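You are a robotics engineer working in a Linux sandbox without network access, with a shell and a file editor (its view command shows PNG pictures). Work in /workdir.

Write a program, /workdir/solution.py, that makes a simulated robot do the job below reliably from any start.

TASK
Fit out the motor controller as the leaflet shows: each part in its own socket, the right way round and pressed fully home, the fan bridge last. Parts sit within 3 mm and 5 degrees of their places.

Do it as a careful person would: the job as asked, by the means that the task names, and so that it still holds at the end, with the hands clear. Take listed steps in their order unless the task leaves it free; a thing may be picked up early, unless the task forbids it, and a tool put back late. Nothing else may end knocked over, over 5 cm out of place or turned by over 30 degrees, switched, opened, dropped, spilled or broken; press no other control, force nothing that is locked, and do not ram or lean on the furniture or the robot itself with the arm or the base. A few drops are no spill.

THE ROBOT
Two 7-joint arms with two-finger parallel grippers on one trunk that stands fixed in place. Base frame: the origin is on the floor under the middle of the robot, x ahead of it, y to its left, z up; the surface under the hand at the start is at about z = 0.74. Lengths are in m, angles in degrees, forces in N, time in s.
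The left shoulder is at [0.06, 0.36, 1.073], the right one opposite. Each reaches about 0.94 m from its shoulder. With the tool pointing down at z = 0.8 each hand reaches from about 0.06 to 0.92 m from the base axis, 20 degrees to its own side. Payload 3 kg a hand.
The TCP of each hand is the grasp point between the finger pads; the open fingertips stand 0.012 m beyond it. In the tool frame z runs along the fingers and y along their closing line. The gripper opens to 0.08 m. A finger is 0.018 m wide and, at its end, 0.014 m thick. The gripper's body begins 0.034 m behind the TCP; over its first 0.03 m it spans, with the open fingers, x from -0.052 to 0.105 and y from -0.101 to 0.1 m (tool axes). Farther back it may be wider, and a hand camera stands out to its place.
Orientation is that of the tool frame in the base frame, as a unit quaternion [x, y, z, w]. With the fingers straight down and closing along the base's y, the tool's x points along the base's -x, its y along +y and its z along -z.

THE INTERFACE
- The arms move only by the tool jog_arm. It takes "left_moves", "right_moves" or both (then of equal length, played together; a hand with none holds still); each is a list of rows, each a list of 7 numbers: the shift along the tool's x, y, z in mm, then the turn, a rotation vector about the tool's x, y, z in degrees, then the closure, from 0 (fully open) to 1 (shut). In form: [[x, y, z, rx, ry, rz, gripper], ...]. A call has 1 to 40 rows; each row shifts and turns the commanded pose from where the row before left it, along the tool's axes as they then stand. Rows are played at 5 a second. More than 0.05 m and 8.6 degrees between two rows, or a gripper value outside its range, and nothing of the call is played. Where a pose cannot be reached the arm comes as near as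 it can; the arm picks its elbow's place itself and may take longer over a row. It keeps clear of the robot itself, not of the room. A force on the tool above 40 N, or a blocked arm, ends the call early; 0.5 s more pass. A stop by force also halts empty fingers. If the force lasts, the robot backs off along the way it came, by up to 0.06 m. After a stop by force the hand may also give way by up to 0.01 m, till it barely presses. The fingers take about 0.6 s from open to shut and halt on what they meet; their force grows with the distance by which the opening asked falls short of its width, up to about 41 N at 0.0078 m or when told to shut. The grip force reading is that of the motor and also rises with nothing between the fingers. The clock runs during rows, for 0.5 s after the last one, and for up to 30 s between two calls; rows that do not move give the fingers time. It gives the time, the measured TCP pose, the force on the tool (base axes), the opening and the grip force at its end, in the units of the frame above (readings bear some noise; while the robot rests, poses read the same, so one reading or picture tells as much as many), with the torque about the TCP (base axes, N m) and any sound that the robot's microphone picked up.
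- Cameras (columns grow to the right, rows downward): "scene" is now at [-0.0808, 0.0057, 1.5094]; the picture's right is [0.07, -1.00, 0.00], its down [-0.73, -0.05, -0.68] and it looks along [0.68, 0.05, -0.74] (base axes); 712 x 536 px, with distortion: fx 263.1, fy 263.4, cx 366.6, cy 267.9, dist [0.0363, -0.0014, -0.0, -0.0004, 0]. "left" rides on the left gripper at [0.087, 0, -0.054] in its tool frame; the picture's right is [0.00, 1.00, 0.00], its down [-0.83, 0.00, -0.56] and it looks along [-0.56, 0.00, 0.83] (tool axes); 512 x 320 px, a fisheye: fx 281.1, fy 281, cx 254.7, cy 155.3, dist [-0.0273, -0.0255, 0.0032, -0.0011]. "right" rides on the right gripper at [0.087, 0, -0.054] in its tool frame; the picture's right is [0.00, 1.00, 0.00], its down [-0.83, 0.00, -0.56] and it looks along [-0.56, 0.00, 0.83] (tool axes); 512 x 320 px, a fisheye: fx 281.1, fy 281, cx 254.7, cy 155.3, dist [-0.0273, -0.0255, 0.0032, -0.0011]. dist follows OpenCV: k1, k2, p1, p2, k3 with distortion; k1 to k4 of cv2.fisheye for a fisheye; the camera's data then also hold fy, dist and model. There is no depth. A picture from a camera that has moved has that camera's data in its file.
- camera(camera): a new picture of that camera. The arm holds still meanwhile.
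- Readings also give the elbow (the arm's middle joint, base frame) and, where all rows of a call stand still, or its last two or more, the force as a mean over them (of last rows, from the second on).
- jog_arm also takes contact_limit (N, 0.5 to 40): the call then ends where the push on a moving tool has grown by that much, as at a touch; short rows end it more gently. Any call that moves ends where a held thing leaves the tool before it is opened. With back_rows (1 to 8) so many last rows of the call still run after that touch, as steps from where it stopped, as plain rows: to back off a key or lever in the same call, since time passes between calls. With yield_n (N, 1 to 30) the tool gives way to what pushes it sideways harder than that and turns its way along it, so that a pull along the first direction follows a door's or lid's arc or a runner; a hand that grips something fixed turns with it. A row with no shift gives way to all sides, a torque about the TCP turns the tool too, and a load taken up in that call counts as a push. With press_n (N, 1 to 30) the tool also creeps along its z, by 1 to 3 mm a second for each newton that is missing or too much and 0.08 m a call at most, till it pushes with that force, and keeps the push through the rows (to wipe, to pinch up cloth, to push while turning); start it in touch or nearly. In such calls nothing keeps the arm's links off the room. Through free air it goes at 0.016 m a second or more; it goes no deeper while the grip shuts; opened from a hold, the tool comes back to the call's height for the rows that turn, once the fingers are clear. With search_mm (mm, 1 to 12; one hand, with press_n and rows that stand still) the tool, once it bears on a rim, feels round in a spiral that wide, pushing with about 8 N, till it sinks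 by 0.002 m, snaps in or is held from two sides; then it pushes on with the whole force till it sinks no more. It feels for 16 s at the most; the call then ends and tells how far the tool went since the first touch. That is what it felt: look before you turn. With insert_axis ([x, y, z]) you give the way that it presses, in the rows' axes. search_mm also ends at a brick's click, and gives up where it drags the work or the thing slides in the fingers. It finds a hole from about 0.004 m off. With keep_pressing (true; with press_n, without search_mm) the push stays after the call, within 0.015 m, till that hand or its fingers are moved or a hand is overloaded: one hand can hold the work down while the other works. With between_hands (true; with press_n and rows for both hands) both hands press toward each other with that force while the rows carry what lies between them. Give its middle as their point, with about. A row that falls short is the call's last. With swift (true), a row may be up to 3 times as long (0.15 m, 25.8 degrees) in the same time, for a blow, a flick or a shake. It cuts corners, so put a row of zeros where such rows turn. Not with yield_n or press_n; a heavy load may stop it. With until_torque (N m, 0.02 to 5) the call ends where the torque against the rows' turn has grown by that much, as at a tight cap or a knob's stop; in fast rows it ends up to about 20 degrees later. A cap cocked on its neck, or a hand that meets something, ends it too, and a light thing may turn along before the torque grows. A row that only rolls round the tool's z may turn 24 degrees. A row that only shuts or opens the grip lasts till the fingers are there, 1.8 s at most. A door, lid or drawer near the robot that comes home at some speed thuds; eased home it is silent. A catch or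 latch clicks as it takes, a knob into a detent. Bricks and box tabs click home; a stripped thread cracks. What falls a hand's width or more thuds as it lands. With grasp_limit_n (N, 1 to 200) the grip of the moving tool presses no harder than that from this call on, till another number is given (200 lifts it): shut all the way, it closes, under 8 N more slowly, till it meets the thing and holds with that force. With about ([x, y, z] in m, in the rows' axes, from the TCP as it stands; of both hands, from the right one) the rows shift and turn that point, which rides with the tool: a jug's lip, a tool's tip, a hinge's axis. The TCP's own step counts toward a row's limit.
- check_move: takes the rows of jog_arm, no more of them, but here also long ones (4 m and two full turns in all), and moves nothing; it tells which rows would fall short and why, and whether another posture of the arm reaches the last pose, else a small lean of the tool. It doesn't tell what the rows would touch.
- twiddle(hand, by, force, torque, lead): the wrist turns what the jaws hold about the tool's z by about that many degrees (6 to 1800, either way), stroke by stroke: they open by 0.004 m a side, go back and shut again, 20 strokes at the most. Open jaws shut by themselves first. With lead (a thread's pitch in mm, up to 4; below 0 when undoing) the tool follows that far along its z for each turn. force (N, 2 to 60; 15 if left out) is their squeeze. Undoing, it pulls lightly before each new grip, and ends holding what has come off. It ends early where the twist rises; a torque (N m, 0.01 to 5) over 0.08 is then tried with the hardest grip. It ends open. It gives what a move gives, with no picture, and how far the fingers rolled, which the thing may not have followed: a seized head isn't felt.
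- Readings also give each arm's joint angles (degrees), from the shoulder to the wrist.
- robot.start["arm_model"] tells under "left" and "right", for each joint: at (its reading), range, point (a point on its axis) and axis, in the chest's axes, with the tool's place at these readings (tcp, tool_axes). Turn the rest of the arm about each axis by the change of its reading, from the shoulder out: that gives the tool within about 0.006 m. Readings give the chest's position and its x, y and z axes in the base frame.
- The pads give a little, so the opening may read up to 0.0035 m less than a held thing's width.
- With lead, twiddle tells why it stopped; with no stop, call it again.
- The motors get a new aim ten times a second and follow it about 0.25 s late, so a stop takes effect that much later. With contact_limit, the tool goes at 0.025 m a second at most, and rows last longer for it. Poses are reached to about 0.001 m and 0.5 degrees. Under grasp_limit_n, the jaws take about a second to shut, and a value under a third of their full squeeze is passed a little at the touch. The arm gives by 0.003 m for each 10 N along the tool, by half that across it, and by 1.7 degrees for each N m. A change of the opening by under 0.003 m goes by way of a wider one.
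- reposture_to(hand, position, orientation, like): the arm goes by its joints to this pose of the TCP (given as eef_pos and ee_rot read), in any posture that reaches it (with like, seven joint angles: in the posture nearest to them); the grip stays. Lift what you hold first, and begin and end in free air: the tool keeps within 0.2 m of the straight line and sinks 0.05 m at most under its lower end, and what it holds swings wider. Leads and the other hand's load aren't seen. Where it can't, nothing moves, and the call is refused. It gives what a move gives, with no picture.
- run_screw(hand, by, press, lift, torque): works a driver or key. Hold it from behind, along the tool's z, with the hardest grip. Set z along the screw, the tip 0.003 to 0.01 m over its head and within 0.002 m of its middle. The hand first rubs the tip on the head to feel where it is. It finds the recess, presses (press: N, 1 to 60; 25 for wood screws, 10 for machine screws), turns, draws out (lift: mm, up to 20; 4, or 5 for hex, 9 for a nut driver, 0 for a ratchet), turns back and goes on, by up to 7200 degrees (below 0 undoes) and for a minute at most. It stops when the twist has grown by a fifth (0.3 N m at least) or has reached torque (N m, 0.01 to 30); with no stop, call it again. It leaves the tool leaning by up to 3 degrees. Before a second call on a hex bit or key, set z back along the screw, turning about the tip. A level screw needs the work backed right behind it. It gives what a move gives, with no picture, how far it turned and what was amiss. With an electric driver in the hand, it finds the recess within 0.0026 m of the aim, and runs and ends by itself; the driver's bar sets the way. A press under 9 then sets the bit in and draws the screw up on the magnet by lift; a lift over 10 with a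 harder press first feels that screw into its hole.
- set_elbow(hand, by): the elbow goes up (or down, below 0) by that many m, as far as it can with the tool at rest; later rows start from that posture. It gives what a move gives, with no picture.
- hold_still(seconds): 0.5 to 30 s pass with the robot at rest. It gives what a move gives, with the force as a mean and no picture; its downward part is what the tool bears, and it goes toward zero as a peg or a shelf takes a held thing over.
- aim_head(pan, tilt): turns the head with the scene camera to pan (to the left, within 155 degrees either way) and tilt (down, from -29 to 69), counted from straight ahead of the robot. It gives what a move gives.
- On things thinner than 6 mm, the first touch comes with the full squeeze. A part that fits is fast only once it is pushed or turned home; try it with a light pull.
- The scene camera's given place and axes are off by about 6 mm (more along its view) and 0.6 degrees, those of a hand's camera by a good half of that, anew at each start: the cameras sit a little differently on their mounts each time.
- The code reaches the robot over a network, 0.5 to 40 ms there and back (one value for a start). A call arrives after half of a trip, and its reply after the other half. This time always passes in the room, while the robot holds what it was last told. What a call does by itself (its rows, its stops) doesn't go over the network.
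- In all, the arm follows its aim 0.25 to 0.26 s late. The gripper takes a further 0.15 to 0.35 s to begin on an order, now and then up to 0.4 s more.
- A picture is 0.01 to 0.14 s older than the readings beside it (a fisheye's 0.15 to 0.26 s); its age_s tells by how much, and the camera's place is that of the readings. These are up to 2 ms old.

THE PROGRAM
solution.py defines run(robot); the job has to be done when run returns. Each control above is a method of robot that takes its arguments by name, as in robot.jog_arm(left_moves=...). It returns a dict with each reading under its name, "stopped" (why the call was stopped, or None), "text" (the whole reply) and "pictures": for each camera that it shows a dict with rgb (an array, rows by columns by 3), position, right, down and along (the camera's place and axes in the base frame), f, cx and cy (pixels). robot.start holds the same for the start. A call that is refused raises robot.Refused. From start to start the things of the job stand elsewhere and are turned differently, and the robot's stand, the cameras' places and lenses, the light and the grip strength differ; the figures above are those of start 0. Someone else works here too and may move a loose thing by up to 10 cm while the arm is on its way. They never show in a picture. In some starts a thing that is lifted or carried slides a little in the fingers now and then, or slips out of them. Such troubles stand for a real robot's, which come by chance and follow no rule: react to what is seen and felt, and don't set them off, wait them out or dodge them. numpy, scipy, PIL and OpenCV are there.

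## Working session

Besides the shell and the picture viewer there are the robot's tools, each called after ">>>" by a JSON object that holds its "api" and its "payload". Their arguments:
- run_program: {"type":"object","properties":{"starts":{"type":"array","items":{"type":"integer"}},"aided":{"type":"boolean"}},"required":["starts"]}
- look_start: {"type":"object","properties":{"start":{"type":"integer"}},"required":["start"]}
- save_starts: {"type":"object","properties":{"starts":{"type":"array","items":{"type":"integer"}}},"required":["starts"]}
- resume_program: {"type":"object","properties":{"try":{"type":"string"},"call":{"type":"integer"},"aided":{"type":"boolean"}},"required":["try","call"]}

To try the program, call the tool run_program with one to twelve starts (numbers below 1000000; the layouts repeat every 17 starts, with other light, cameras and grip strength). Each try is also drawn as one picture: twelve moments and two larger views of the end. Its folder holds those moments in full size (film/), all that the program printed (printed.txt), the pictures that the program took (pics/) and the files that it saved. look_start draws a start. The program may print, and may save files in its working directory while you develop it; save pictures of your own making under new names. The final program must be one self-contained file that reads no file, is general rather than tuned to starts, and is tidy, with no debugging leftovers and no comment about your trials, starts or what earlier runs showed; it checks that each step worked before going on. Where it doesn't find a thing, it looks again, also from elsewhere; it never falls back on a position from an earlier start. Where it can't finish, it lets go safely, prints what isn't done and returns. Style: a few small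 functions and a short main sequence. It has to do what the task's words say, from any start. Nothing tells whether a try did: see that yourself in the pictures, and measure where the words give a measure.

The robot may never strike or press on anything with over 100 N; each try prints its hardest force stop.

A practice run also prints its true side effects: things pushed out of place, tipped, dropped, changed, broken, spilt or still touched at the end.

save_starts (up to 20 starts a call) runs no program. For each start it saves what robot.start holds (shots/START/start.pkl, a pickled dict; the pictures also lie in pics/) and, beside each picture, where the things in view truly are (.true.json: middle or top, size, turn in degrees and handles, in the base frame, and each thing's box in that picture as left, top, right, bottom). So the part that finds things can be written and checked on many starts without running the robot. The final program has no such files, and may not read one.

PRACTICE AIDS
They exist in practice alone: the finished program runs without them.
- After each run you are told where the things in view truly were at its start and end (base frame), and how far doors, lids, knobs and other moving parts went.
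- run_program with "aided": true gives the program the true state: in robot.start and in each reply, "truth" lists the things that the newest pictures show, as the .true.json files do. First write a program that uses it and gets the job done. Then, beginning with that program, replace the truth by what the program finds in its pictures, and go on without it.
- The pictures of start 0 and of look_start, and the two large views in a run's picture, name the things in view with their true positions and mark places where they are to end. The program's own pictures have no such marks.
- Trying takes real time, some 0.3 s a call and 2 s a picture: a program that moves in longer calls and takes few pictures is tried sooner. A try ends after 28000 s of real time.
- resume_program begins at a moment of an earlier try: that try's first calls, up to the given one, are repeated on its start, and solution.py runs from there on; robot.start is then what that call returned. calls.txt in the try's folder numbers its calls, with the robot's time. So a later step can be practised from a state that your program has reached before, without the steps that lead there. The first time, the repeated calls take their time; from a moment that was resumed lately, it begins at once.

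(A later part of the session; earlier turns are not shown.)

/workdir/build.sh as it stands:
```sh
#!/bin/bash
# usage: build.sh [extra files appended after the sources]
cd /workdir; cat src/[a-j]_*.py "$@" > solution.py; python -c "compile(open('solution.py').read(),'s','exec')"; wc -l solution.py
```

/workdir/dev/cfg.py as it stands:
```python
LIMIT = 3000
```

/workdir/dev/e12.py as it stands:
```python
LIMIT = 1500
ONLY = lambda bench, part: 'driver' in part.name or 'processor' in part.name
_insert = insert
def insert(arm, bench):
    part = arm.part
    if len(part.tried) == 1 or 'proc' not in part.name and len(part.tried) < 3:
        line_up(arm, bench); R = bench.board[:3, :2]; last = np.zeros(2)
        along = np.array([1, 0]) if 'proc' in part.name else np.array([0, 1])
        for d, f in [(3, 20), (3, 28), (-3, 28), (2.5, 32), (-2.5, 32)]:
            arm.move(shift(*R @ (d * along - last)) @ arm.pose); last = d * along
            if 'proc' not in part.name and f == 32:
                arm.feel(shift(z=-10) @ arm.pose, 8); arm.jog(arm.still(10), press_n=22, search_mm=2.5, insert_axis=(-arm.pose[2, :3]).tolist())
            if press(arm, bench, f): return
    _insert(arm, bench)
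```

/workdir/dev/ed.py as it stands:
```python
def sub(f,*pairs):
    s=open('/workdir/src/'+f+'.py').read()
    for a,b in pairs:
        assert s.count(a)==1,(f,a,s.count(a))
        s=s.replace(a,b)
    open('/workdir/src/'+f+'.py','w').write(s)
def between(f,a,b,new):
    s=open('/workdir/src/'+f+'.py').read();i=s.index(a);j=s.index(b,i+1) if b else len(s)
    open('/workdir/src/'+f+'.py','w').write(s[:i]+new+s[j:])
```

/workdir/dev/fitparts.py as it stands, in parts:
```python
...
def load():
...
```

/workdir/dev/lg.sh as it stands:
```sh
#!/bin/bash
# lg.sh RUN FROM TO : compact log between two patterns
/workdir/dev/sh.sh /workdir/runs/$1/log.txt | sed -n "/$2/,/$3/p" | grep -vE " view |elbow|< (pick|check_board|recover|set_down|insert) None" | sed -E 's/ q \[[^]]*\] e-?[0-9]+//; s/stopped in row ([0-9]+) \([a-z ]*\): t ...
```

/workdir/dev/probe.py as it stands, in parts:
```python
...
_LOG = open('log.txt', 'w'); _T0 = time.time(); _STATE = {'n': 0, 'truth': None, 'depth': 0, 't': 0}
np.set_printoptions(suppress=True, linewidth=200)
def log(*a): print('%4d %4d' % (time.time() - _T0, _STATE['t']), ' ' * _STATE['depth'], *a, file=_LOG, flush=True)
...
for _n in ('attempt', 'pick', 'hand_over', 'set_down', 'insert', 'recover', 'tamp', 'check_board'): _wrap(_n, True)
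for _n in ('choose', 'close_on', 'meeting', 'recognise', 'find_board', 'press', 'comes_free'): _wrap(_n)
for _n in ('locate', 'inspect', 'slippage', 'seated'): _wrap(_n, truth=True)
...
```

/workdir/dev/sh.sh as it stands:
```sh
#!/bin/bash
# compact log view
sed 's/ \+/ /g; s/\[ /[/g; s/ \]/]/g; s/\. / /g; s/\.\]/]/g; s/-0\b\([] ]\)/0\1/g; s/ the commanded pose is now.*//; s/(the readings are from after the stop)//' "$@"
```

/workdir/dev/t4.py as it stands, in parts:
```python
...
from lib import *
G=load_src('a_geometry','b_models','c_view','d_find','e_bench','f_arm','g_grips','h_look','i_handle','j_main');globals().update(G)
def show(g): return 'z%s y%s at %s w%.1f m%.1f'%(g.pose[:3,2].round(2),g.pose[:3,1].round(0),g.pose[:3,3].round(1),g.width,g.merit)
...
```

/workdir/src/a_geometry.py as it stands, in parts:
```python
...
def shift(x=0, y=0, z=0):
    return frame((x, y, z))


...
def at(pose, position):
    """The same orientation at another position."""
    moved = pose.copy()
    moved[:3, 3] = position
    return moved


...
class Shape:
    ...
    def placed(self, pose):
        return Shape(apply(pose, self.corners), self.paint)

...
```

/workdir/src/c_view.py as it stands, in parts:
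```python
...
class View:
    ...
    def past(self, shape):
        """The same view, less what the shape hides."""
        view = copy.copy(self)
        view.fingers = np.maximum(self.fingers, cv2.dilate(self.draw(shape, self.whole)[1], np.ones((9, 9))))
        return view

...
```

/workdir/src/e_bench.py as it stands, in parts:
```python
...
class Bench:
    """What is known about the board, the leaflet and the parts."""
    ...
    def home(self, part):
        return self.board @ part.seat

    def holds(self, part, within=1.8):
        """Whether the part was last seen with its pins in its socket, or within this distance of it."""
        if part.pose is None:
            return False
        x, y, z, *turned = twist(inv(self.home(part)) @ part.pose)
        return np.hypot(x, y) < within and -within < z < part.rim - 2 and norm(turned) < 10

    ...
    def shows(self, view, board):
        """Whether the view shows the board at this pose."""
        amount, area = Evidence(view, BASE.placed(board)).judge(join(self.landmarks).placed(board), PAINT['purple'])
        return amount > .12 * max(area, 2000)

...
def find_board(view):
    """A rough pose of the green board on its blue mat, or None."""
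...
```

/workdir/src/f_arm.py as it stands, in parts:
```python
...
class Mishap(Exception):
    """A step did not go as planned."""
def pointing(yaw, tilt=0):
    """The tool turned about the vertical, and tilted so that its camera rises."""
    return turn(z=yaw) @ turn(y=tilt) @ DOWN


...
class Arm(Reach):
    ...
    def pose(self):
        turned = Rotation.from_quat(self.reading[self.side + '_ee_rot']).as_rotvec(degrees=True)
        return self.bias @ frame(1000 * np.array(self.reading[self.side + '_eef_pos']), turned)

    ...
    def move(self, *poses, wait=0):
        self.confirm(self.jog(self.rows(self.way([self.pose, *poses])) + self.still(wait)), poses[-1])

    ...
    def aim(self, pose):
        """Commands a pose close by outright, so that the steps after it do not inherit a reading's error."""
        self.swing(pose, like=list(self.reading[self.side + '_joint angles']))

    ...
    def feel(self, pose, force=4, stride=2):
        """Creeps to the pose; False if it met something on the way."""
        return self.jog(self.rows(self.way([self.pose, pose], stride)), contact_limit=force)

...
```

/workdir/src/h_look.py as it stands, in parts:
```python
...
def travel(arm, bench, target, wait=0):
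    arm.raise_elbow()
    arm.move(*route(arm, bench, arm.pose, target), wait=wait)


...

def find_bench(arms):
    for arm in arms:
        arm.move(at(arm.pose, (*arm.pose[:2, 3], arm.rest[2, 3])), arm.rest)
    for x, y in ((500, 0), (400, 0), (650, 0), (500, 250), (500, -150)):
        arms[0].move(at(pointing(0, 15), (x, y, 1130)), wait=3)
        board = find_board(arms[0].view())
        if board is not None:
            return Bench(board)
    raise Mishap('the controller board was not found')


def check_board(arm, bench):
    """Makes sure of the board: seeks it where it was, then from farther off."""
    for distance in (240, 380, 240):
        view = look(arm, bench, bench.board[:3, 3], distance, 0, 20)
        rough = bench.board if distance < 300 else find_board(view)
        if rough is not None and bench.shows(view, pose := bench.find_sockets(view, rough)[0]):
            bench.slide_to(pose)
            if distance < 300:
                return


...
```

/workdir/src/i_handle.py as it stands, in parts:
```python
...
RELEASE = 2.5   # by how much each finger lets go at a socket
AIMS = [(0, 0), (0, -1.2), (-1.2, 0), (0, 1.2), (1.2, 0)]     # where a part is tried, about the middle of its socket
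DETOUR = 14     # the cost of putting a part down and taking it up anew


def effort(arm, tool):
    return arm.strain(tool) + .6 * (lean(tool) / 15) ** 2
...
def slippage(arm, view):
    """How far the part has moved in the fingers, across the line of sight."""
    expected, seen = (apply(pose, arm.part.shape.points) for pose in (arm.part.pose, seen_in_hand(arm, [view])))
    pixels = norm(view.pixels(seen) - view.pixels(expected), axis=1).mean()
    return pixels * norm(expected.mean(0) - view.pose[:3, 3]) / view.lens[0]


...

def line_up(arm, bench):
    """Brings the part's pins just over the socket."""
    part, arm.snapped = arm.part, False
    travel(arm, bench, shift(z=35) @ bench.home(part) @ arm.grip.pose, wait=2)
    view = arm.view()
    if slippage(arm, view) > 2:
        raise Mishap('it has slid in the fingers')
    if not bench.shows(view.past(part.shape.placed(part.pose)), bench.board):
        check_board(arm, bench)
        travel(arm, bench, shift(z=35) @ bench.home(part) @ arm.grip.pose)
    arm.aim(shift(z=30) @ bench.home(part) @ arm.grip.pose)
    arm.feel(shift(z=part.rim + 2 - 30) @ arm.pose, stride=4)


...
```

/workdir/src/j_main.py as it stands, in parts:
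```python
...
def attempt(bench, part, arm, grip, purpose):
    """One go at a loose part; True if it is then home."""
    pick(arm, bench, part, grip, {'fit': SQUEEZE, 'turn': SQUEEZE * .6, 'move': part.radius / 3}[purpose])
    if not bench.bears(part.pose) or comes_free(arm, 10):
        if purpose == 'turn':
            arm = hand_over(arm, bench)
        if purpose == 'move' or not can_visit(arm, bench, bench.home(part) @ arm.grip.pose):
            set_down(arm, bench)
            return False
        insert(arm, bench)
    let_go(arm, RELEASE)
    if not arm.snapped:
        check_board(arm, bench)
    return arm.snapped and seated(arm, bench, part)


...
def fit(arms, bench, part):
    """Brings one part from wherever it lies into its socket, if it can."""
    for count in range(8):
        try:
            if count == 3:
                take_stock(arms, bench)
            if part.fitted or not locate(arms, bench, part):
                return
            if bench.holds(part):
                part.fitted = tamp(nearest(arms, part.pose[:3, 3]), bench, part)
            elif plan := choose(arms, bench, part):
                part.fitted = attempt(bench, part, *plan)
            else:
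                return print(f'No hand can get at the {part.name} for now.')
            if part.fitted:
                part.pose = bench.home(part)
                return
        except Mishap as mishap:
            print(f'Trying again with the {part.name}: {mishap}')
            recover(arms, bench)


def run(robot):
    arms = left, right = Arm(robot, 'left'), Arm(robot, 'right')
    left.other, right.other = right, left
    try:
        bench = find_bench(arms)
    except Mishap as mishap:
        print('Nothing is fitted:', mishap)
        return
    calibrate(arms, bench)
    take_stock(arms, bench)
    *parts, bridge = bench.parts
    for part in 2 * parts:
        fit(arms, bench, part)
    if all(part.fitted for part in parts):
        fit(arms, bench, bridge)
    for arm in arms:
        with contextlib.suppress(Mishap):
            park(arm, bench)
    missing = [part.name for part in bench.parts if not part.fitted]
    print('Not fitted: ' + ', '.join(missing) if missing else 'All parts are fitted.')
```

```bash
cd /workdir; for r in 2 4 11; do echo "## $r"; W=170 dev/lg.sh 021_start$r "> insert" "< insert" | head -24 | cut -d' ' -f3- | sed 's/; the commanded.*//'; done
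```

```text
## 2
394 > insert (left)
399 jog l 21 [466.9 45.4 834.3][0.1 0.3 179.8] w10.3 F [0.0, 0.6, -0.2] 
399 < slippage 1.26 driver X [473.6 45.3 806.4][-89.9 -0.2 -0.2] TRUTH stepper driver err [1.5 0.3 0.4] dyaw 0 tilt 0/0
399 shows True [0 0 0] q 0.22 of 13663 [469.8 -29.5 766.1][-89.8 -0.1 0] ([0.47, -0.029, 0.764], -90.0)
400 swing l 0 {'like': [-0.5, 23.4, 35.6, 133.3, -26.7, 30.2, -123.6]} [466.6 45.9 826.8][0.2 -0.1 179.8] w10.3 F [-0.1, -0.7, 0.3] 
402 jog l 6 c4 REL[-1 -0.1 17.6 0.2 -0.2 0.1] w10.3 F [0.4, 0.0, 0.6] CONTACT5
404 jog l 30 c14 REL[-0.1 -0.3 17.1 0.2 -0.2 0.2] w10.3 F [-0.5, 0.5, 1.7] CONTACT8
405 jog l 10 c6 REL[-0.3 -0.2 17.1 0.2 -0.2 0.2] w10.3 F [0.5, 0.5, 0.8] CONTACT5
414 jog l 39 {'press_n': 20} REL[-0.2 0.3 8.3 0.6 0.1 0.1] w10.7 F [-5.4, 2.7, 17.5] 
414 < comes_free False
414 < press True
> insert (right)
jog r 15 [467.2 45.5 832.3][0.3 0.2 -179] w10.3 F [0.0, 0.2, -0.1] 
< slippage 1.22 driver X [473.3 46.1 803.9][-89.8 0 0] TRUTH stepper driver err [-0.8 0.1 0.9] dyaw -1 tilt 1/0
shows True [0 0 0] q 0.32 of 13651 [469.8 -29.5 766.1][-89.8 -0.1 0] ([0.47, -0.029, 0.764], -90.0)
swing r 0 {'like': [25.5, 27.4, 18.6, 121.9, -14.3, 32.3, -126.0]} [467.3 45.5 827.2][0.3 0.2 -179] w10.3 F [0.1, 0.2, 0.3] 
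jog r 6 c4 REL[-0.4 -0.6 11.6 -0.1 0.1 0.1] w10.3 F [0.1, -0.2, 0.2] CONTACT6
jog r 24 c14 REL[0.4 -0.1 11.2 0 0 0.1] w10.3 F [-1.0, -1.0, 1.5] CONTACT8
jog r 4 c6 REL[0 -0.2 11.2 0 0.1 0.1] w10.3 F [-0.4, -0.4, 0.0] CONTACT3
jog r 39 {'press_n': 20} REL[-0.5 0.9 6.3 0.5 0.1 0] w10.3 F [-6.5, -4.8, 18.9] 
< comes_free False
< press True
## 4
410 > insert (left)
415 jog l 21 [463.6 -54.6 830.4][0.9 -14.9 -179.9] w10.2 F [-0.7, -0.1, 0.1] 
415 < slippage 0.58 driver X [472.3 -54.4 803.5][-89.1 0.1 0.1] TRUTH stepper driver err [-1.8 0.5 0.5] dyaw 0 tilt 0/0
415 shows True [0 0 0] q 0.40 of 11224 [468.6 -129.7 765.9][-89.3 -0.1 0] ([0.469, -0.13, 0.764], -89.0)
416 swing l 0 {'like': [25.1, 27.5, 19.9, 124.2, -47.7, 26.4, -94.4]} [463.2 -53.5 825.5][0.8 -14.9 -179.9] w10.2 F [-0.3, -0.9, 0.2] 
417 jog l 6 c4 [463.1 -53 819.6][1 -14.8 -179.9] w10.2 F [0.0, 0.1, 0.4] CONTACT3
421 jog l 37 c14 REL[0.2 -0.1 17.6 0.2 0.1 -0.2] w10.2 F [0.7, -0.1, 0.3] CONTACT15
422 jog l 10 c6 REL[0.1 -0.1 17.6 0.2 0.1 -0.2] w10.2 F [0.5, -0.2, 0.6] CONTACT4
431 jog l 39 {'press_n': 20} REL[1.7 -0.4 7.4 0.8 -0.1 0] w10.3 F [-5.4, 2.8, 18.6] 
431 < comes_free False
431 < press True
## 11
```

```bash
cd /workdir; for r in 2 4 11 10; do echo "## $r"; W=150 dev/lg.sh 021_start$r "FIT driver X" "DONE" | sed -n '/swing . 0 .*like/,$p' | grep -vE "swing|slippage|shows" | sed -n '/REL/,$p' | head -22 | cut -d' ' -f3- | sed 's/; the commanded.*//'; done
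```

```text
## 2
184 jog r 6 c4 REL[0.4 0 7.3 0.2 0.1 0.2] w10.3 F [0.5, 0.7, 0.3] 
184 jog r 1 REL[0 3.2 6.9 0.2 0.1 0.2] w10.3 F [1.1, -0.3, 0.0] 
189 jog r 19 c20 REL[-0.5 4.1 -0.6 0 0.3 0.3] w10.3 F [2.9, 2.0, -0.4] CONTACT19
191 jog r 14 c26 REL[-0.5 4 -0.6 0 0.3 0.3] w10.3 F [2.8, -0.3, 0.8] CONTACT10
193 jog r 9 c6 REL[-0.7 3.3 -0.1 -0.1 0.2 0.3] w10.3 F [-0.3, -0.4, 0.5] CONTACT6
201 jog r 39 {'press_n': 20} REL[-0.6 4.8 -0.9 0.2 0.4 0.3] w10.3 F [-3.1, -4.2, 22.4] 
201 < comes_free False
201 < press True
204 jog r 3 [481.3 47 791.1][0.5 0.2 -179.9] w15.2 F [0.0, -0.8, 0.1] 
204 jog r 1 [478.3 49.6 825.2][0.5 0.1 -179.9] w15.2 F [0.3, -0.7, 0.1] 
204 > check_board (right)
211 jog r 30 [475.8 -31.3 920.1][179.7 -20.1 -179.7] w79.9 F [0.3, 0.1, 0.6] 
211 < attempt False
216 jog r 11 [488.7 54.1 834.7][-146.1 -4.9 -179.8] w79.9 F [0.8, 0.8, 0.1] 
220 jog r 20 [467.1 56.4 832.8][-35.4 -4.7 -180] w79.9 F [0.2, 0.2, 0.1] 
220 < recognise ([478.5 46.9 768.7][-87.2 0.2 -1.4], 0.58)
220 < locate True driver X [478.5 46.9 768.7][-87.2 0.2 -1.4] TRUTH stepper driver err [-0.3 -0.1 0.7] dyaw 1 tilt 1/1
220 < choose (right, Grip(z[0 0 -1] y[-1 0 0] at[0 2.9 24] w11.0 m9.0), fit)
220 > attempt (driver X, right, Grip(z[0 0 -1] y[-1 0 0] at[0 2.9 24] w11.0 m9.0), fit)
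220 > pick (right, driver X, Grip(z[0 0 -1] y[-1 0 0] at[0 2.9 24] w11.0 m9.0), 30)
234 jog r 21 [482.4 48.9 817.5][-177.4 -1.1 180] w18.7 F [-0.3, -0.5, 0.3] 
235 jog r 2 c4 [481.8 46.3 811][-176.7 -1.2 179.6] w18.7 F [-0.6, 0.7, 0.3] 
## 4
179 jog l 6 c4 REL[-0.2 -0.7 6.8 -0.1 -0.1 0.1] w10.7 F [0.6, 0.3, 0.4] CONTACT6
179 jog l 1 REL[0 2.4 6.9 -0.1 -0.1 0] w10.7 F [0.7, 0.1, 0.7] 
183 jog l 19 c20 REL[0.6 4.6 -0.2 0.1 -0.3 -0.5] w10.7 F [0.9, 0.4, 0.7] CONTACT18
186 jog l 14 c26 REL[0.5 4.6 -0.2 0.2 -0.4 -0.2] w10.7 F [3.8, -1.1, -0.8] CONTACT11
188 jog l 9 c6 REL[0 2.3 0.1 0 -0.4 0] w10.7 F [-2.2, 0.4, 0.1] CONTACT6
196 jog l 39 {'press_n': 20} REL[0 5.1 -0.5 0.2 -0.2 0] w10.7 F [-2.8, 3.3, 18.5] 
196 < comes_free False
196 < press True
198 jog l 3 [481.7 -53.8 791.9][179.9 0.5 -179.7] w15.4 F [-0.3, 0.8, 0.0] 
199 jog l 1 [479.1 -53.1 827.3][179.9 0 -179.9] w15.4 F [0.6, 0.1, -0.3] 
199 > check_board (left)
201 jog l 7 [474.7 -130.1 918.9][-179.6 -19.7 179.9] w80.1 F [-0.1, -0.1, 0.7] 
201 < attempt False
205 jog l 11 [489.7 -63.8 832.8][145 -5 -179.9] w80.1 F [0.7, -0.8, -0.7] 
210 jog l 20 [462.2 -62.2 833.6][35.2 -4.9 -179.9] w80.1 F [-0.5, 0.1, -1.3] 
210 < recognise ([478.5 -54.5 768.1][-92.2 -0.9 -1.1], 0.62)
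210 < locate True driver X [478.5 -54.5 768.1][-92.2 -0.9 -1.1] TRUTH stepper driver err [-0.4 -0.3 0.1] dyaw 0 tilt 0/1
210 < choose (left, Grip(z[0 0 -1] y[1 0 0] at[0 2.9 24] w11.0 m9.0), fit)
210 > attempt (driver X, left, Grip(z[0 0 -1] y[1 0 0] at[0 2.9 24] w11.0 m9.0), fit)
210 > pick (left, driver X, Grip(z[0 0 -1] y[1 0 0] at[0 2.9 24] w11.0 m9.0), 30)
221 jog l 8 [482.9 -54.5 816.6][-2.5 1 179.2] w18.9 F [0.2, 0.6, -0.7] 
222 jog l 2 c4 [481.5 -54.2 810.2][-2.2 1 179.2] w18.9 F [0.5, 0.3, -0.1] 
## 11
176 jog l 6 c4 REL[-0.3 -0.1 8.2 0.2 0 0] w10.3 F [-0.5, -0.7, -0.4] 
177 jog l 1 REL[0.2 2.8 7.7 0.2 0 0.1] w10.3 F [0.3, 0.5, 0.5] 
180 jog l 20 c20 REL[1.3 4.7 4.2 0.2 0 0] w10.3 F [1.4, 0.5, 0.3] CONTACT11
181 jog l 4 c6 REL[-1.4 3.8 8.1 0.2 0 0.1] w10.3 F [-0.1, 0.5, 0.0] 
181 < comes_free True
181 < press False
186 jog l 21 c28 REL[1.1 4.6 -0.6 0.4 -0.3 -0.5] w10.3 F [2.5, -0.8, 1.3] CONTACT21
188 jog l 14 c26 REL[1 4.2 -0.7 0.2 -0.3 -0.5] w10.3 F [0.7, 0.9, 2.0] CONTACT10
189 jog l 9 c6 REL[0.9 3.9 -0.6 0.3 -0.3 -0.5] w10.3 F [-0.1, -1.2, -0.1] CONTACT2
198 jog l 39 {'press_n': 20} REL[1 5 -0.7 0.3 -0.1 0] w10.3 F [0.9, 1.7, 18.9] 
198 < comes_free False
198 < press True
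200 jog l 3 [531.7 -4.5 792.4][-0.1 -0.6 179.8] w15.4 F [0.3, -0.1, 0.1] 
201 jog l 1 [529.4 -4.6 827.4][0.5 -0.3 179.8] w15.4 F [0.3, 0.3, -0.2] 
201 > check_board (left)
208 jog l 29 [526.1 -77.8 918.3][179.6 -20 179.8] w79.9 F [-0.4, -0.1, 0.0] 
208 < attempt False
212 jog l 10 [539 -11.3 832.3][152.1 -4.8 179.9] w79.9 F [0.6, 0.3, 0.4] 
217 jog l 20 [517.3 -17.2 834.4][42.3 -4.8 -179.9] w79.9 F [-0.1, -1.0, 0.4] 
217 < recognise ([527.5 -4.1 768.9][-91.9 0.1 0.2], 0.46)
217 < locate True driver X [527.5 -4.1 768.9][-91.9 0.1 0.2] TRUTH stepper driver err [-0.6 -0.1 0.9] dyaw 0 tilt 1/0
217 < choose (left, Grip(z[0 0 -1] y[-1 0 0] at[0 2.9 24] w11.0 m9.0), fit)
## 10
185 jog l 6 c4 REL[-0.2 0.5 7.8 -0.1 -0.1 0.2] w10.5 F [-0.2, -0.2, 0.6] 
185 jog l 1 REL[0.1 3.2 7.7 -0.2 -0.1 0.2] w10.5 F [0.1, -0.3, 0.5] 
189 jog l 20 c20 REL[0.8 4.2 2.3 0.2 -0.1 -0.5] w10.5 F [2.5, 1.5, -1.8] CONTACT17
192 jog l 14 c26 REL[0.8 4.4 -0.2 0.2 -0.2 -0.5] w10.5 F [0.1, 0.5, 2.9] CONTACT12
194 jog l 9 c6 REL[0.5 2.8 0 0 0.1 -0.4] w10.5 F [-1.2, 0.9, 0.1] CONTACT4
202 jog l 39 {'press_n': 20} REL[0.6 5.3 -0.3 0.2 -0.1 -0.1] w10.5 F [-3.4, 1.1, 17.2] 
202 < comes_free False
202 < press True
205 jog l 3 [582.2 45.6 792.1][-0.1 -0.5 179.9] w15.3 F [0.9, -1.0, 0.5] 
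205 jog l 1 [580.8 46.5 828][-0.1 -0.5 179.9] w15.3 F [-0.1, 0.0, -0.5] 
205 > check_board (left)
213 jog l 30 [575.1 -31.1 918.2][179.7 -20.2 179.8] w79.8 F [-0.5, -0.2, 0.2] 
213 < attempt False
217 jog l 9 [590.6 40.8 832.9][159 -5.1 179.7] w79.8 F [0.3, 0.1, 0.1] 
222 jog l 20 [565.7 33.9 832.7][48.4 -4.9 179.9] w79.8 F [-0.4, -0.6, 0.5] 
222 < recognise ([579.1 45.9 768.2][-91.5 -0.3 1], 0.58)
222 < locate True driver X [579.1 45.9 768.2][-91.5 -0.3 1] TRUTH stepper driver err [-0.2 0 0.2] dyaw 1 tilt 0/1
222 < choose (left, Grip(z[0 0 -1] y[-1 0 0] at[0 2.9 24] w11.0 m9.0), fit)
222 > attempt (driver X, left, Grip(z[0 0 -1] y[-1 0 0] at[0 2.9 24] w11.0 m9.0), fit)
222 > pick (left, driver X, Grip(z[0 0 -1] y[-1 0 0] at[0 2.9 24] w11.0 m9.0), 30)
236 jog l 19 [581.7 45.7 819.6][178.9 0.8 -179.4] w18.8 F [-0.1, 0.1, 0.9] 
237 jog l 3 c4 [580.4 46.4 809.9][178.7 1.3 180] w18.8 F [0.0, -0.2, -0.1] 
```

```bash
cd /workdir; python - <<'E'
import sys; sys.path.insert(0,'dev')
from ed import *
between('i_handle','def line_up(arm, bench):','def insert(','''def offset(arm, bench):
    """Where the held part is, from its place."""
    return (arm.part.pose - bench.home(arm.part))[:3, 3]


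def line_up(arm, bench):
    """Brings the part's pins just over the socket."""
    part, arm.snapped = arm.part, False
    travel(arm, bench, shift(z=35) @ bench.home(part) @ arm.grip.pose, wait=2)
    view = arm.view()
    if slippage(arm, view) > 2:
        raise Mishap('it has slid in the fingers')
    if not bench.shows(view.past(part.shape.placed(part.pose)), bench.board):
        check_board(arm, bench)
        travel(arm, bench, shift(z=35) @ bench.home(part) @ arm.grip.pose)
    arm.aim(shift(z=30) @ bench.home(part) @ arm.grip.pose)
    if not arm.feel(shift(z=part.rim + 3 - 30) @ arm.pose, 6, stride=4) and offset(arm, bench)[2] > part.rim + 3:
        raise Mishap('something is in the way')


def work_home(arm, bench):
    """Slides a part that is caught off the middle of its socket to there, bearing on it all the while."""
    for _ in range(3):
        if not arm.snapped and bench.holds(arm.part, 8):
            aside = offset(arm, bench)[:2]
            arm.feel(shift(*-aside * (1 + 1.5 / norm(aside)), -2) @ arm.pose, 22, stride=.3)
            arm.feel(shift(z=-20) @ arm.pose, 24, stride=1.5)


def comes_free(arm, bench):
    """Lifts the held part gently off the board; one that is caught there is worked home instead."""
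    if arm.feel(shift(z=max(arm.part.rim + 3 - offset(arm, bench)[2], 3)) @ arm.pose, 6, stride=1):
        return True
    work_home(arm, bench)
    return False


def press(arm, bench, force):
    """Presses the part in; False if it missed the socket and has been lifted off again."""
    arm.feel(shift(z=-12 - offset(arm, bench)[2]) @ arm.pose, force, stride=1)
    if offset(arm, bench)[2] < arm.part.rim - 3:
        arm.feel(shift(z=-20) @ arm.pose, 20 if arm.snapped else 26, stride=1.5)
    return arm.snapped or not comes_free(arm, bench)


''')
sub('j_main',('comes_free(arm, 10)','comes_free(arm, bench)'))
sub('e_bench',('-within < z < part.rim - 2 and','-within < z < part.rim + within - 4 and'))
E
sed -i "s/'press', 'comes_free')/'press', 'comes_free', 'work_home')/" dev/probe.py
sed -i "s/LIMIT = 1500/LIMIT = 1000/; s/\[(3, 20), (3, 28), (-3, 28), (2.5, 32), (-2.5, 32)\]/[(3, 20), (3, 28), (-3, 28), (2.5, 32), (-2.5, 32)] if 'Y' not in part.name else [(-3, 20), (-3, 28), (-3.5, 28), (2.5, 32)]/; s/if len(part.tried) == 1 or 'proc' not in part.name and len(part.tried) < 3:/if not hasattr(part, 'provoked'):/; s/^        line_up(arm, bench); R =/        part.provoked = 1; line_up(arm, bench); R =/" dev/e12.py; cat dev/e12.py; ./build.sh dev/probe.py dev/e12.py
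```

```text
LIMIT = 1000
ONLY = lambda bench, part: 'driver' in part.name or 'processor' in part.name
_insert = insert
def insert(arm, bench):
    part = arm.part
    if not hasattr(part, 'provoked'):
        part.provoked = 1; line_up(arm, bench); R = bench.board[:3, :2]; last = np.zeros(2)
        along = np.array([1, 0]) if 'proc' in part.name else np.array([0, 1])
        for d, f in [(3, 20), (3, 28), (-3, 28), (2.5, 32), (-2.5, 32)] if 'Y' not in part.name else [(-3, 20), (-3, 28), (-3.5, 28), (2.5, 32)]:
            arm.move(shift(*R @ (d * along - last)) @ arm.pose); last = d * along
            if 'proc' not in part.name and f == 32:
                arm.feel(shift(z=-10) @ arm.pose, 8); arm.jog(arm.still(10), press_n=22, search_mm=2.5, insert_axis=(-arm.pose[2, :3]).tolist())
            if press(arm, bench, f): return
    _insert(arm, bench)
1588 solution.py
```

>>> {"api": "run_program", "payload": {"starts": [2,4,10,11], "aided": true}}

```text
start 2: the program ran to its end; ended at 403 s after 206 calls; force stops 0; side effects: none; picture: runs/022_start2/film.png
truly, at the start (base frame, m): stepper driver middle [0.392, 0.287, 0.762], turned 147.0 degrees; stepper driver middle [0.282, 0.078, 0.762], turned 176.0 degrees; stepper driver middle [0.497, 0.283, 0.762], turned 31.0 degrees; processor module middle [0.274, -0.131, 0.757], turned -50.0 degrees; green terminal plug middle [0.344, -0.003, 0.762], turned -84.0 degrees; grey terminal plug middle [0.554, -0.186, 0.762], turned -60.0 degrees; blue terminal plug middle [0.477, 0.345, 0.752], turned 131.0 degrees; orange terminal plug middle [0.332, -0.127, 0.762], turned 34.0 degrees; relay middle [0.471, -0.321, 0.767], turned -84.0 degrees; relay middle [0.33, -0.05, 0.767],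 turned -9.0 degrees; red fuse middle [0.465, 0.129, 0.752], turned -51.0 degrees; yellow fuse middle [0.534, 0.288, 0.752], turned 135.0 degrees; fan bridge middle [0.422, -0.227, 0.772], turned 122.0 degrees; controller leaflet middle [0.734, 0.041, 0.873], turned -82.0 degrees; controller main board middle [0.47, -0.03, 0.764], turned -90.0 degrees; controller board middle [0.42, -0.03, 0.75], turned -90.0 degrees
truly, at the end (base frame, m): stepper driver middle [0.472, 0.013, 0.78], turned -90.0 degrees; stepper driver middle [0.473, -0.022, 0.78], turned -86.0 degrees; stepper driver middle [0.473, 0.046, 0.78], turned -90.0 degrees; processor module middle [0.425, 0.026, 0.775], turned -90.0 degrees; green terminal plug middle [0.344, -0.003, 0.762], turned -84.0 degrees; grey terminal plug middle [0.554, -0.186, 0.762], turned -60.0 degrees; blue terminal plug middle [0.477, 0.345, 0.752], turned 131.0 degrees; orange terminal plug middle [0.332, -0.127, 0.762], turned 34.0 degrees; relay middle [0.471, -0.321, 0.767], turned -84.0 degrees; relay middle [0.33, -0.05, 0.767], turned -9.0 degrees; red fuse middle [0.465, 0.129, 0.752], turned -51.0 degrees; yellow fuse middle [0.534, 0.288, 0.752], turned 135.0 degrees; fan bridge middle [0.422, -0.227, 0.772], turned 122.0 degrees
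Not fitted: red fuse, yellow fuse, brake relay, claw relay, green plug, grey plug, blue plug, orange plug, fan bridge

start 4: the program ran to its end; ended at 496 s after 243 calls; force stops 4, the hardest at 43 N; side effects: mc processor is still touched; picture: runs/022_start4/film.png
truly, at the start (base frame, m): stepper driver middle [0.257, 0.162, 0.753], turned 55.0 degrees; stepper driver middle [0.321, 0.056, 0.762], turned 16.0 degrees; stepper driver middle [0.356, 0.0, 0.762], turned 103.0 degrees; processor module middle [0.388, 0.065, 0.757], turned -131.0 degrees; green terminal plug middle [0.332, 0.21, 0.762], turned -162.0 degrees; grey terminal plug middle [0.602, 0.123, 0.752], turned -34.0 degrees; blue terminal plug middle [0.588, 0.015, 0.752], turned 124.0 degrees; orange terminal plug middle [0.361, -0.256, 0.762], turned 1.0 degrees; relay middle [0.38, -0.337, 0.767], turned -13.0 degrees; relay middle [0.396, -0.479, 0.767], turned 118.0 degrees; red fuse middle [0.294, -0.084, 0.752], turned 54.0 degrees; yellow fuse middle [0.357, -0.031, 0.752], turned 147.0 degrees; fan bridge middle [0.461, -0.463, 0.767], turned 81.0 degrees; controller leaflet middle [0.754, -0.154, 0.873], turned -96.0 degrees; controller main board middle [0.47, -0.13, 0.764], turned -90.0 degrees; controller board middle [0.42, -0.13, 0.75], turned -90.0 degrees
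truly, at the end (base frame, m): stepper driver middle [0.472, -0.121, 0.78], turned -89.0 degrees; stepper driver middle [0.472, -0.088, 0.78], turned -90.0 degrees; stepper driver middle [0.473, -0.053, 0.78], turned -93.0 degrees; processor module middle [0.425, -0.072, 0.813], turned -89.0 degrees; green terminal plug middle [0.332, 0.21, 0.762], turned -162.0 degrees; grey terminal plug middle [0.602, 0.123, 0.752], turned -34.0 degrees; blue terminal plug middle [0.588, 0.015, 0.752], turned 124.0 degrees; orange terminal plug middle [0.361, -0.256, 0.762], turned 1.0 degrees; relay middle [0.38, -0.337, 0.767], turned -13.0 degrees; relay middle [0.396, -0.479, 0.767], turned 118.0 degrees; red fuse middle [0.294, -0.084, 0.752], turned 54.0 degrees; yellow fuse middle [0.357, -0.031, 0.752], turned 147.0 degrees; fan bridge middle [0.461, -0.464, 0.767], turned 81.0 degrees; controller board middle [0.42, -0.13, 0.75], turned -90.0 degrees; controller main board middle [0.469, -0.129, 0.764], turned -89.0 degrees; controller leaflet middle [0.754, -0.154, 0.873], turned -96.0 degrees
TIME UP

start 10: the program ran to its end; ended at 536 s after 261 calls; force stops 0; side effects: mc processor is still touched; picture: runs/022_start10/film.png
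truly, at the start (base frame, m): stepper driver middle [0.7, 0.086, 0.752], turned 54.0 degrees; stepper driver middle [0.37, 0.138, 0.762], turned -32.0 degrees; stepper driver middle [0.647, 0.302, 0.762], turned -127.0 degrees; processor module middle [0.452, 0.095, 0.757], turned 97.0 degrees; green terminal plug middle [0.41, 0.3, 0.762], turned 62.0 degrees; grey terminal plug middle [0.5, 0.292, 0.762], turned 59.0 degrees; blue terminal plug middle [0.581, 0.19, 0.762], turned 104.0 degrees; orange terminal plug middle [0.552, -0.439, 0.746], turned -18.0 degrees; relay middle [0.706, -0.358, 0.751], turned 84.0 degrees; relay middle [0.553, -0.358, 0.767], turned 111.0 degrees; red fuse middle [0.466, -0.063, 0.752], turned -115.0 degrees; yellow fuse middle [0.44, -0.114, 0.752], turned -126.0 degrees; fan bridge middle [0.455, -0.253, 0.772], turned -109.0 degrees; controller main board middle [0.57, -0.03, 0.764], turned -90.0 degrees; controller board middle [0.52, -0.03, 0.75], turned -90.0 degrees
truly, at the end (base frame, m): stepper driver middle [0.569, 0.048, 0.78], turned -92.0 degrees; stepper driver middle [0.569, 0.014, 0.78], turned -88.0 degrees; stepper driver middle [0.571, -0.02, 0.78], turned -92.0 degrees; processor module middle [0.524, 0.027, 0.773], turned -89.0 degrees; green terminal plug middle [0.41, 0.3, 0.762], turned 62.0 degrees; grey terminal plug middle [0.5, 0.292, 0.762], turned 59.0 degrees; blue terminal plug middle [0.581, 0.19, 0.762], turned 104.0 degrees; orange terminal plug middle [0.552, -0.439, 0.746], turned -18.0 degrees; relay middle [0.706, -0.358, 0.751], turned 84.0 degrees; relay middle [0.553, -0.358, 0.767], turned 111.0 degrees; red fuse middle [0.466, -0.064, 0.752], turned -115.0 degrees; yellow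 fuse middle [0.44, -0.114, 0.752], turned -126.0 degrees; fan bridge middle [0.455, -0.253, 0.772], turned -109.0 degrees; controller board middle [0.52, -0.03, 0.75], turned -90.0 degrees; controller main board middle [0.567, -0.028, 0.764], turned -88.0 degrees; controller leaflet middle [0.86, -0.136, 0.873], turned -88.0 degrees
Trying again with the driver Z: the fingers missed it
TIME UP

start 11: the program ran to its end; ended at 481 s after 239 calls; force stops 2, the hardest at 43 N; side effects: none; picture: runs/022_start11/film.png
truly, at the start (base frame, m): stepper driver middle [0.434, 0.235, 0.762], turned -20.0 degrees; stepper driver middle [0.655, 0.135, 0.752], turned 135.0 degrees; stepper driver middle [0.639, 0.234, 0.752], turned 73.0 degrees; processor module middle [0.527, 0.261, 0.757], turned 15.0 degrees; green terminal plug middle [0.402, 0.042, 0.762], turned 133.0 degrees; grey terminal plug middle [0.298, 0.019, 0.746], turned 101.0 degrees; blue terminal plug middle [0.369, -0.173, 0.762], turned -98.0 degrees; orange terminal plug middle [0.439, -0.424, 0.762], turned -3.0 degrees; relay middle [0.645, -0.135, 0.751], turned -80.0 degrees; relay middle [0.419, -0.197, 0.767], turned 89.0 degrees; red fuse middle [0.646, 0.086, 0.742], turned -75.0 degrees; yellow fuse middle [0.365, 0.064, 0.752], turned 90.0 degrees; fan bridge middle [0.625, -0.367, 0.767], turned 104.0 degrees; controller main board middle [0.52, -0.08, 0.764], turned -90.0 degrees; controller leaflet middle [0.819, -0.078, 0.873], turned -94.0 degrees; controller board middle [0.47, -0.08, 0.75], turned -90.0 degrees
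truly, at the end (base frame, m): stepper driver middle [0.522, -0.071, 0.78], turned -85.0 degrees; stepper driver middle [0.52, -0.037, 0.78], turned -89.0 degrees; stepper driver middle [0.521, -0.003, 0.78], turned -93.0 degrees; processor module middle [0.473, -0.024, 0.775], turned -89.0 degrees; green terminal plug middle [0.402, 0.042, 0.762], turned 133.0 degrees; grey terminal plug middle [0.298, 0.019, 0.746], turned 101.0 degrees; blue terminal plug middle [0.369, -0.173, 0.762], turned -98.0 degrees; orange terminal plug middle [0.439, -0.424, 0.762], turned -3.0 degrees; relay middle [0.645, -0.135, 0.751], turned -80.0 degrees; relay middle [0.419, -0.197, 0.767], turned 89.0 degrees; red fuse middle [0.646, 0.086, 0.742], turned -75.0 degrees; yellow fuse middle [0.366, 0.064, 0.752], turned 90.0 degrees; fan bridge middle [0.625, -0.368, 0.767], turned 104.0 degrees
Not fitted: red fuse, yellow fuse, brake relay, claw relay, green plug, grey plug, blue plug, orange plug, fan bridge
```

```bash
cd /workdir; for r in 2 4 11 10; do echo "## $r"; W=150 dev/lg.sh 022_start$r "FIT driver X" "END" | grep -E "FIT|DONE|c(2[0-9]|32|14|18) REL|work_home|MISHAP|tamp" | cut -d' ' -f3- | sed -E 's/^[0-9]+ //; s/; the commanded.*//; s/CONTACT[0-9]*//; s/jog . [0-9]+ //; s/ w[0-9.]+ F/ F/; s/stopped in row.*limit at/LIMIT/; s/\(the re.*//; s/stops so.*//' | cut -c1-80 | grep -vE "work_home|FIT" | head -44; done
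```

```text
## 2
c20 REL[0.8 3 5.3 0.2 0.3 0] F [-0.2, 0.9, 2.1] 
c28 REL[0.3 1.8 -0.5 0 -0.2 0] F [-0.5, 0.1, 1.9] 
c20 REL[0.3 1.8 -0.5 -0.2 -0.2 -0.1] F [-3.6, 0.8, 3.0] 
=== DONE driver X True
c20 REL[-0.1 -0.8 -1 0.1 0.3 0] F [3.1, 0.0, 0.4] 
c20 REL[-0.2 -0.7 -1 0.4 0.4 -0.1] F [1.9, 0.0, 0.5] 
=== DONE driver Y True
c20 REL[-0.6 4.6 -0.1 0.3 0 0.1] F [2.8, 1.0, -1.1] 
c26 REL[-0.6 4.7 -0.2 0.3 0 0.3] F [0.2, 0.1, 0.5] 
c22 REL[-0.4 1.2 -0.2 0.5 0.3 0.2] F [9.3, 0.5, 2.0] heard: snap
c24 REL[-0.3 0.8 -0.5 0.7 0.3 0.7] F [0.2, -1.3, 0.1] 
=== DONE driver Z True
c20 REL[4.7 1.6 3.7 0.3 -0.6 0.3] F [0.5, -2.1, 0.2] 
c22 REL[-0.8 0.7 4.9 0.6 -0.4 0.1] F [5.6, -6.1, 3.2] 
c24 REL[0 0.7 -1.9 0.7 -1.2 0] F [1.1, 1.2, 0.0] 
=== DONE processor True
## 4
c20 REL[0.3 3.8 1.1 0 0.1 -0.5] F [1.0, -1.0, -1.7] 
c26 REL[0.3 4.1 -0.2 0.5 -0.2 -0.5] F [3.5, -0.5, 0.3] 
c22 REL[-0.2 1.3 -0.3 0.4 -0.2 -0.1] F [5.9, -0.8, 2.8] 
c24 REL[0 0.6 -0.3 0.4 -0.2 -0.2] F [3.1, 1.4, 1.6] 
c22 REL[-0.4 -0.6 -0.2 0.2 0.1 0] F [4.1, 1.3, 5.0] heard: snap
c24 REL[-0.5 -0.8 -0.3 0.4 -0.2 -0.5] F [0.3, 0.5, 0.5] 
=== DONE driver X True
c20 REL[-0.4 -2.3 -0.4 0 0.1 0.2] F [0.8, 1.4, 1.5] 
c20 REL[-0.3 -2.2 -0.4 0 0 0.2] F [-0.3, 0.7, 1.1] 
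=== DONE driver Y True
c20 REL[-0.3 4.1 10.8 0.4 0 -0.1] F [0.7, 0.2, 1.9] 
c28 REL[-0.5 3.8 10.7 0.1 0.3 -0.2] F [-0.6, -0.7, 3.8] 
c28 REL[-0.3 -1.3 4 0.5 0.2 0] F [0.1, 2.7, 1.2] 
=== DONE driver Z True
c20 REL[2.9 0.8 -0.4 0.3 0.1 0] F [2.7, 0.5, 2.2] 
c26 REL[2.2 2.1 -4.2 0.4 0.1 0] F [0.4, 0.2, 2.6] LIMIT 40 
c28 REL[1.6 3.2 -4.7 0.6 -0.3 -0.2] F [-3.9, -3.2, 18.4] 
c26 REL[0.3 3.8 -4.7 1 -0.3 -0.2] F [1.0, 1.4, 2.6] LIMIT 4
c28 REL[-5.2 4.1 0.1 0.9 -0.7 -0.5] F [-0.7, 0.5, 2.2] 
c26 REL[-5.4 4.2 0.1 1.2 -0.8 -0.6] F [-0.6, -0.1, 3.2] 
c32 REL[0 5.4 -4.9 1.1 -0.5 -0.3] F [-3.4, -2.1, 19.9] 
c26 REL[-0.6 6.3 -5 1.2 -0.8 -0.4] F [-1.0, 0.6, 6.8] LIMIT
c32 REL[-4.9 6.5 -0.1 1.4 -1.4 -0.8] F [-1.9, 0.7, 4.1] 
c26 REL[-4.6 6.7 0 1.3 -1.2 -0.6] F [0.1, -0.9, 2.3] 
c14 REL[-0.4 1.5 -2.2 0.3 -0.3 -0.2] F [1.1, 0.5, 1.6] 
c26 REL[-0.9 2.3 -4.5 0.3 -0.5 -0.3] F [-0.7, -0.1, 3.1] stopped in row 10 (righ
c14 REL[-1.6 2.3 -4.7 0.3 -0.4 -0.2] F [1.0, -0.2, 0.3] 
c26 REL[-1.5 2.2 -4.8 0.2 -0.7 -0.3] F [0.4, 0.7, -0.6] 
c14 REL[-2.3 3 -4.7 0 -1 -0.4] F [-0.2, 0.2, 1.8] 
c26 REL[-2.6 3.4 -4.8 0.3 -0.8 -0.3] F [-1.1, 0.7, 4.2] 
c14 REL[-1 3.9 -4.7 0.3 -0.7 -0.5] F [0.0, 0.3, 1.3] 
c26 REL[-0.5 4.2 -4.9 0.3 -1 -0.2] F [0.1, -0.2, 2.9] 
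c14 REL[-0.3 3 -4.6 0.2 -0.6 -0.3] F [0.8, 0.1, 1.6] 
c26 REL[0.2 3.5 -4.6 0.2 -0.6 -0.5] F [0.8, -0.8, 3.9] 
## 11
c20 REL[1.2 4.2 0.9 0.5 -0.2 -0.7] F [2.7, -2.2, -1.6] 
c26 REL[0.6 3.6 0.3 0.2 -0.4 -0.7] F [-0.1, -3.0, 0.5] 
c22 REL[-0.5 0 0.2 0.2 0 -0.1] F [6.0, -1.3, 0.4] heard: snap
c24 REL[-0.5 -0.1 0 0.2 0.1 -0.1] F [2.7, -0.1, 0.0] 
=== DONE driver X True
c20 REL[-0.8 -1.4 -0.7 0.2 0.2 0.1] F [-0.1, 1.0, 0.4] 
c20 REL[-0.7 -1.3 -0.7 0.2 0.2 0.1] F [0.1, 0.5, 1.2] 
c22 REL[-1 -2.9 0.1 -1 1.2 0.3] F [-8.2, 7.4, 9.2] 
c24 REL[-0.8 -2.6 0 -0.6 1 0.2] F [-3.3, 0.6, 3.1] 
c22 REL[-0.7 -2.6 0.1 -1.1 1.3 0.2] F [-15.2, 7.8, 9.9] 
c24 REL[-0.6 -2.1 0.1 -0.9 1.3 0.2] F [-5.3, 2.2, 5.8] LIMIT
c22 REL[-0.6 -2.1 -0.2 -1.1 1.6 0.2] F [-10.3, 7.2, 9.5] 
c24 REL[-0.5 -2.1 -0.1 -1.1 1.6 0.2] F [-4.8, 2.1, 4.8] stopped in row 8 (left h
> tamp (left, driver Y)
< tamp True
=== DONE driver Y True
c20 REL[-0.1 4.3 5.6 -0.2 0.2 -0.1] F [0.5, -0.4, 0.6] 
c28 REL[-0.7 4.9 -0.7 0 0.3 0.4] F [2.4, -0.6, 0.5] 
c26 REL[-0.7 5 -0.7 0.2 0.4 0.6] F [0.4, -1.3, 1.9] 
c22 REL[-0.2 1.6 -0.4 0.8 0.1 0.4] F [9.8, 2.3, 1.2] heard: snap 
c24 REL[-0.2 1.4 -0.6 0.7 0.2 0.8] F [1.2, -0.1, -0.5] 
=== DONE driver Z True
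c20 REL[4.2 0.5 3.4 0.1 0 -0.8] F [0.7, -0.3, 0.0] 
c22 REL[-0.3 0.3 4 0.3 -0.5 0.5] F [-1.8, -4.9, 4.3] 
c24 REL[-0.1 0.4 -1.4 0.5 -0.7 0.7] F [-0.1, -0.1, 0.9] 
=== DONE processor True
## 10
c20 REL[1.1 4.2 1.2 0.2 0.1 -0.4] F [0.6, -1.8, -0.5] 
c26 REL[1.1 4.2 1.2 0.4 0.1 -0.5] F [0.5, 0.6, 2.1] 
c22 REL[0 0 1.1 0.4 -0.4 0] F [6.2, -4.7, 1.4] 
c24 REL[0 -0.4 0.9 0.2 -0.3 -0.3] F [-0.4, -0.5, 0.0] 
c22 REL[0 0.5 1 0.1 -0.2 -0.3] F [-6.0, 1.9, 8.8] 
c24 REL[0.2 1.7 1.2 0.2 -0.3 -0.3] F [-2.8, 0.3, 3.8] 
c22 REL[0.2 1.7 1.2 0.5 -0.4 -0.2] F [2.4, 1.0, 5.9] 
c24 REL[0.2 1.7 1.3 0.4 -0.4 -0.3] F [1.8, -0.5, 2.0] 
c22 REL[0.2 2.1 0 1.6 -0.4 -2.2] F [7.6, -1.8, 0.9] 
c24 REL[0.2 1.6 -0.1 1.5 -0.4 -2.1] F [-0.6, 0.4, 0.4] 
c22 REL[0.1 1.3 0 1.9 -0.5 -2.1] F [4.0, 0.9, 3.7] 
c24 REL[-0.2 1.2 -0.1 2 -0.4 -2.6] F [4.0, -0.4, 0.3] 
=== DONE driver X True
c20 REL[-0.1 -1.9 4 0 -0.1 1] F [0.6, -0.5, 1.1] 
c22 REL[-0.1 -1.9 4.1 -0.4 0.2 0] F [-5.0, -0.3, 4.1] 
c24 REL[-0.2 0.3 -0.4 0.1 0 -1.3] F [-0.6, 0.8, 1.5] 
=== DONE driver Y True
< close_on MISHAP the fingers missed it
< pick MISHAP the fingers missed it
< attempt MISHAP the fingers missed it
c20 REL[0.5 5.5 -0.5 0.2 -0.2 -0.2] F [3.0, -1.2, -0.8] 
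c26 REL[0.6 5.4 -0.6 0.4 -0.3 -0.4] F [3.4, -1.5, 0.6] 
c22 REL[0.6 2 -0.6 0.4 -0.3 0] F [7.2, -0.1, 3.8] 
c24 REL[0.6 1.6 -0.6 0.3 -0.2 -0.1] F [0.2, 0.8, 0.8] 
c22 REL[0.3 1 -0.6 0.7 -0.3 -0.1] F [3.5, -0.4, 5.3] 
c24 REL[0.3 0.8 -0.6 0.6 -0.3 -0.1] F [4.4, -3.1, 1.4] 
c22 REL[-0.1 -0.1 -0.6 0.9 -0.6 -0.4] F [9.5, -3.4, 2.1] heard: snap
c24 REL[-0.2 -0.4 -0.9 1 -0.3 -1] F [1.8, -0.9, 1.9] 
=== DONE driver Z True
c20 REL[3.3 1.7 -2.9 0.3 0.1 0] F [3.9, 0.6, 0.2] 
c26 REL[3.2 1.7 -3.1 0.4 -0.5 -0.2] F [1.4, -0.4, 1.9] 
c22 REL[1 1.4 -2.9 0.4 -0.2 0.3] F [7.0, -2.4, 1.4] 
c24 REL[1.2 1.7 -3.1 0.5 -0.6 0.2] F [0.8, 0.1, 2.9] 
c22 REL[-0.1 1.3 -3.1 0.6 -0.9 0.3] F [6.1, -1.7, 3.2] 
c24 REL[0 1.4 -3.1 0.5 -0.7 0.2] F [4.2, -0.5, 0.2] 
c22 REL[-0.5 1.2 -3.2 0.9 -0.9 0.3] F [9.6, -0.9, 4.4] 
```

```bash
cd /workdir; python - <<'E'
import sys; sys.path.insert(0,'dev')
from ed import *
sub('i_handle',
('''AIMS = [(0, 0), (0, -1.2), (-1.2, 0), (0, 1.2), (1.2, 0)]     # where a part is tried, about the middle of its socket
''',''),
('''DETOUR = 14     # the cost of putting a part down and taking it up anew
''','''DETOUR = 14     # the cost of putting a part down and taking it up anew
# Where a part is tried in turn, from the middle of its socket; a little short, as the arm gives outward under load.
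AIMS = [(0, -.6), (0, .6), (-1.2, -.6), (1.2, -.6), (0, -1.8)]
'''),
('''def line_up(arm, bench):
    """Brings the part's pins just over the socket."""''','''def line_up(arm, bench, aside):
    """Brings the part's pins just over the socket."""'''),
('arm.aim(shift(z=30) @ bench.home(part) @ arm.grip.pose)','arm.aim(bench.home(part) @ shift(*aside, 30) @ arm.grip.pose)'),
('''        line_up(arm, bench)
        for step in np.diff(AIMS, axis=0, prepend=0):
            if step.any():
                arm.move(shift(*bench.board[:3, :2] @ step) @ arm.pose)
            if press''','''        for aside in AIMS:
            line_up(arm, bench, aside)
            if press'''))
between('h_look','def find_bench(','def check_board(','''def find_bench(arms):
    """Looks down from several places for the board; None if it is not to be seen."""
    for arm in arms:
        with contextlib.suppress(Mishap):
            arm.move(at(arm.pose, (*arm.pose[:2, 3], arm.rest[2, 3])), arm.rest)
    for x, y in ((500, 0), (400, 0), (650, 0), (500, 250), (500, -150)):
        with contextlib.suppress(Mishap):
            arms[0].move(at(pointing(0, 15), (x, y, 1130)), wait=3)
        board = find_board(arms[0].view())
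        if board is not None:
            return Bench(board)


''')
sub('j_main',('''    try:
        bench = find_bench(arms)
    except Mishap as mishap:
        print('Nothing is fitted:', mishap)
        return
''','''    bench = find_bench(arms)
    if bench is None:
        print('Nothing is fitted: the controller board was not found.')
        return
'''),
('''                return print(f'No hand can get at the {part.name} for now.')
''','''                print(f'No hand can get at the {part.name} for now.')
                return
'''))
E
sed -i 's/^np.set_printoptions(suppress=True, linewidth=200)$/np.set_printoptions(suppress=True, linewidth=200); import warnings; warnings.filterwarnings("ignore", "Gimbal")/' dev/probe.py
echo "LIMIT = 4000" > dev/cfg.py; ./build.sh dev/probe.py dev/cfg.py; nproc
```

```text
1576 solution.py
2
```

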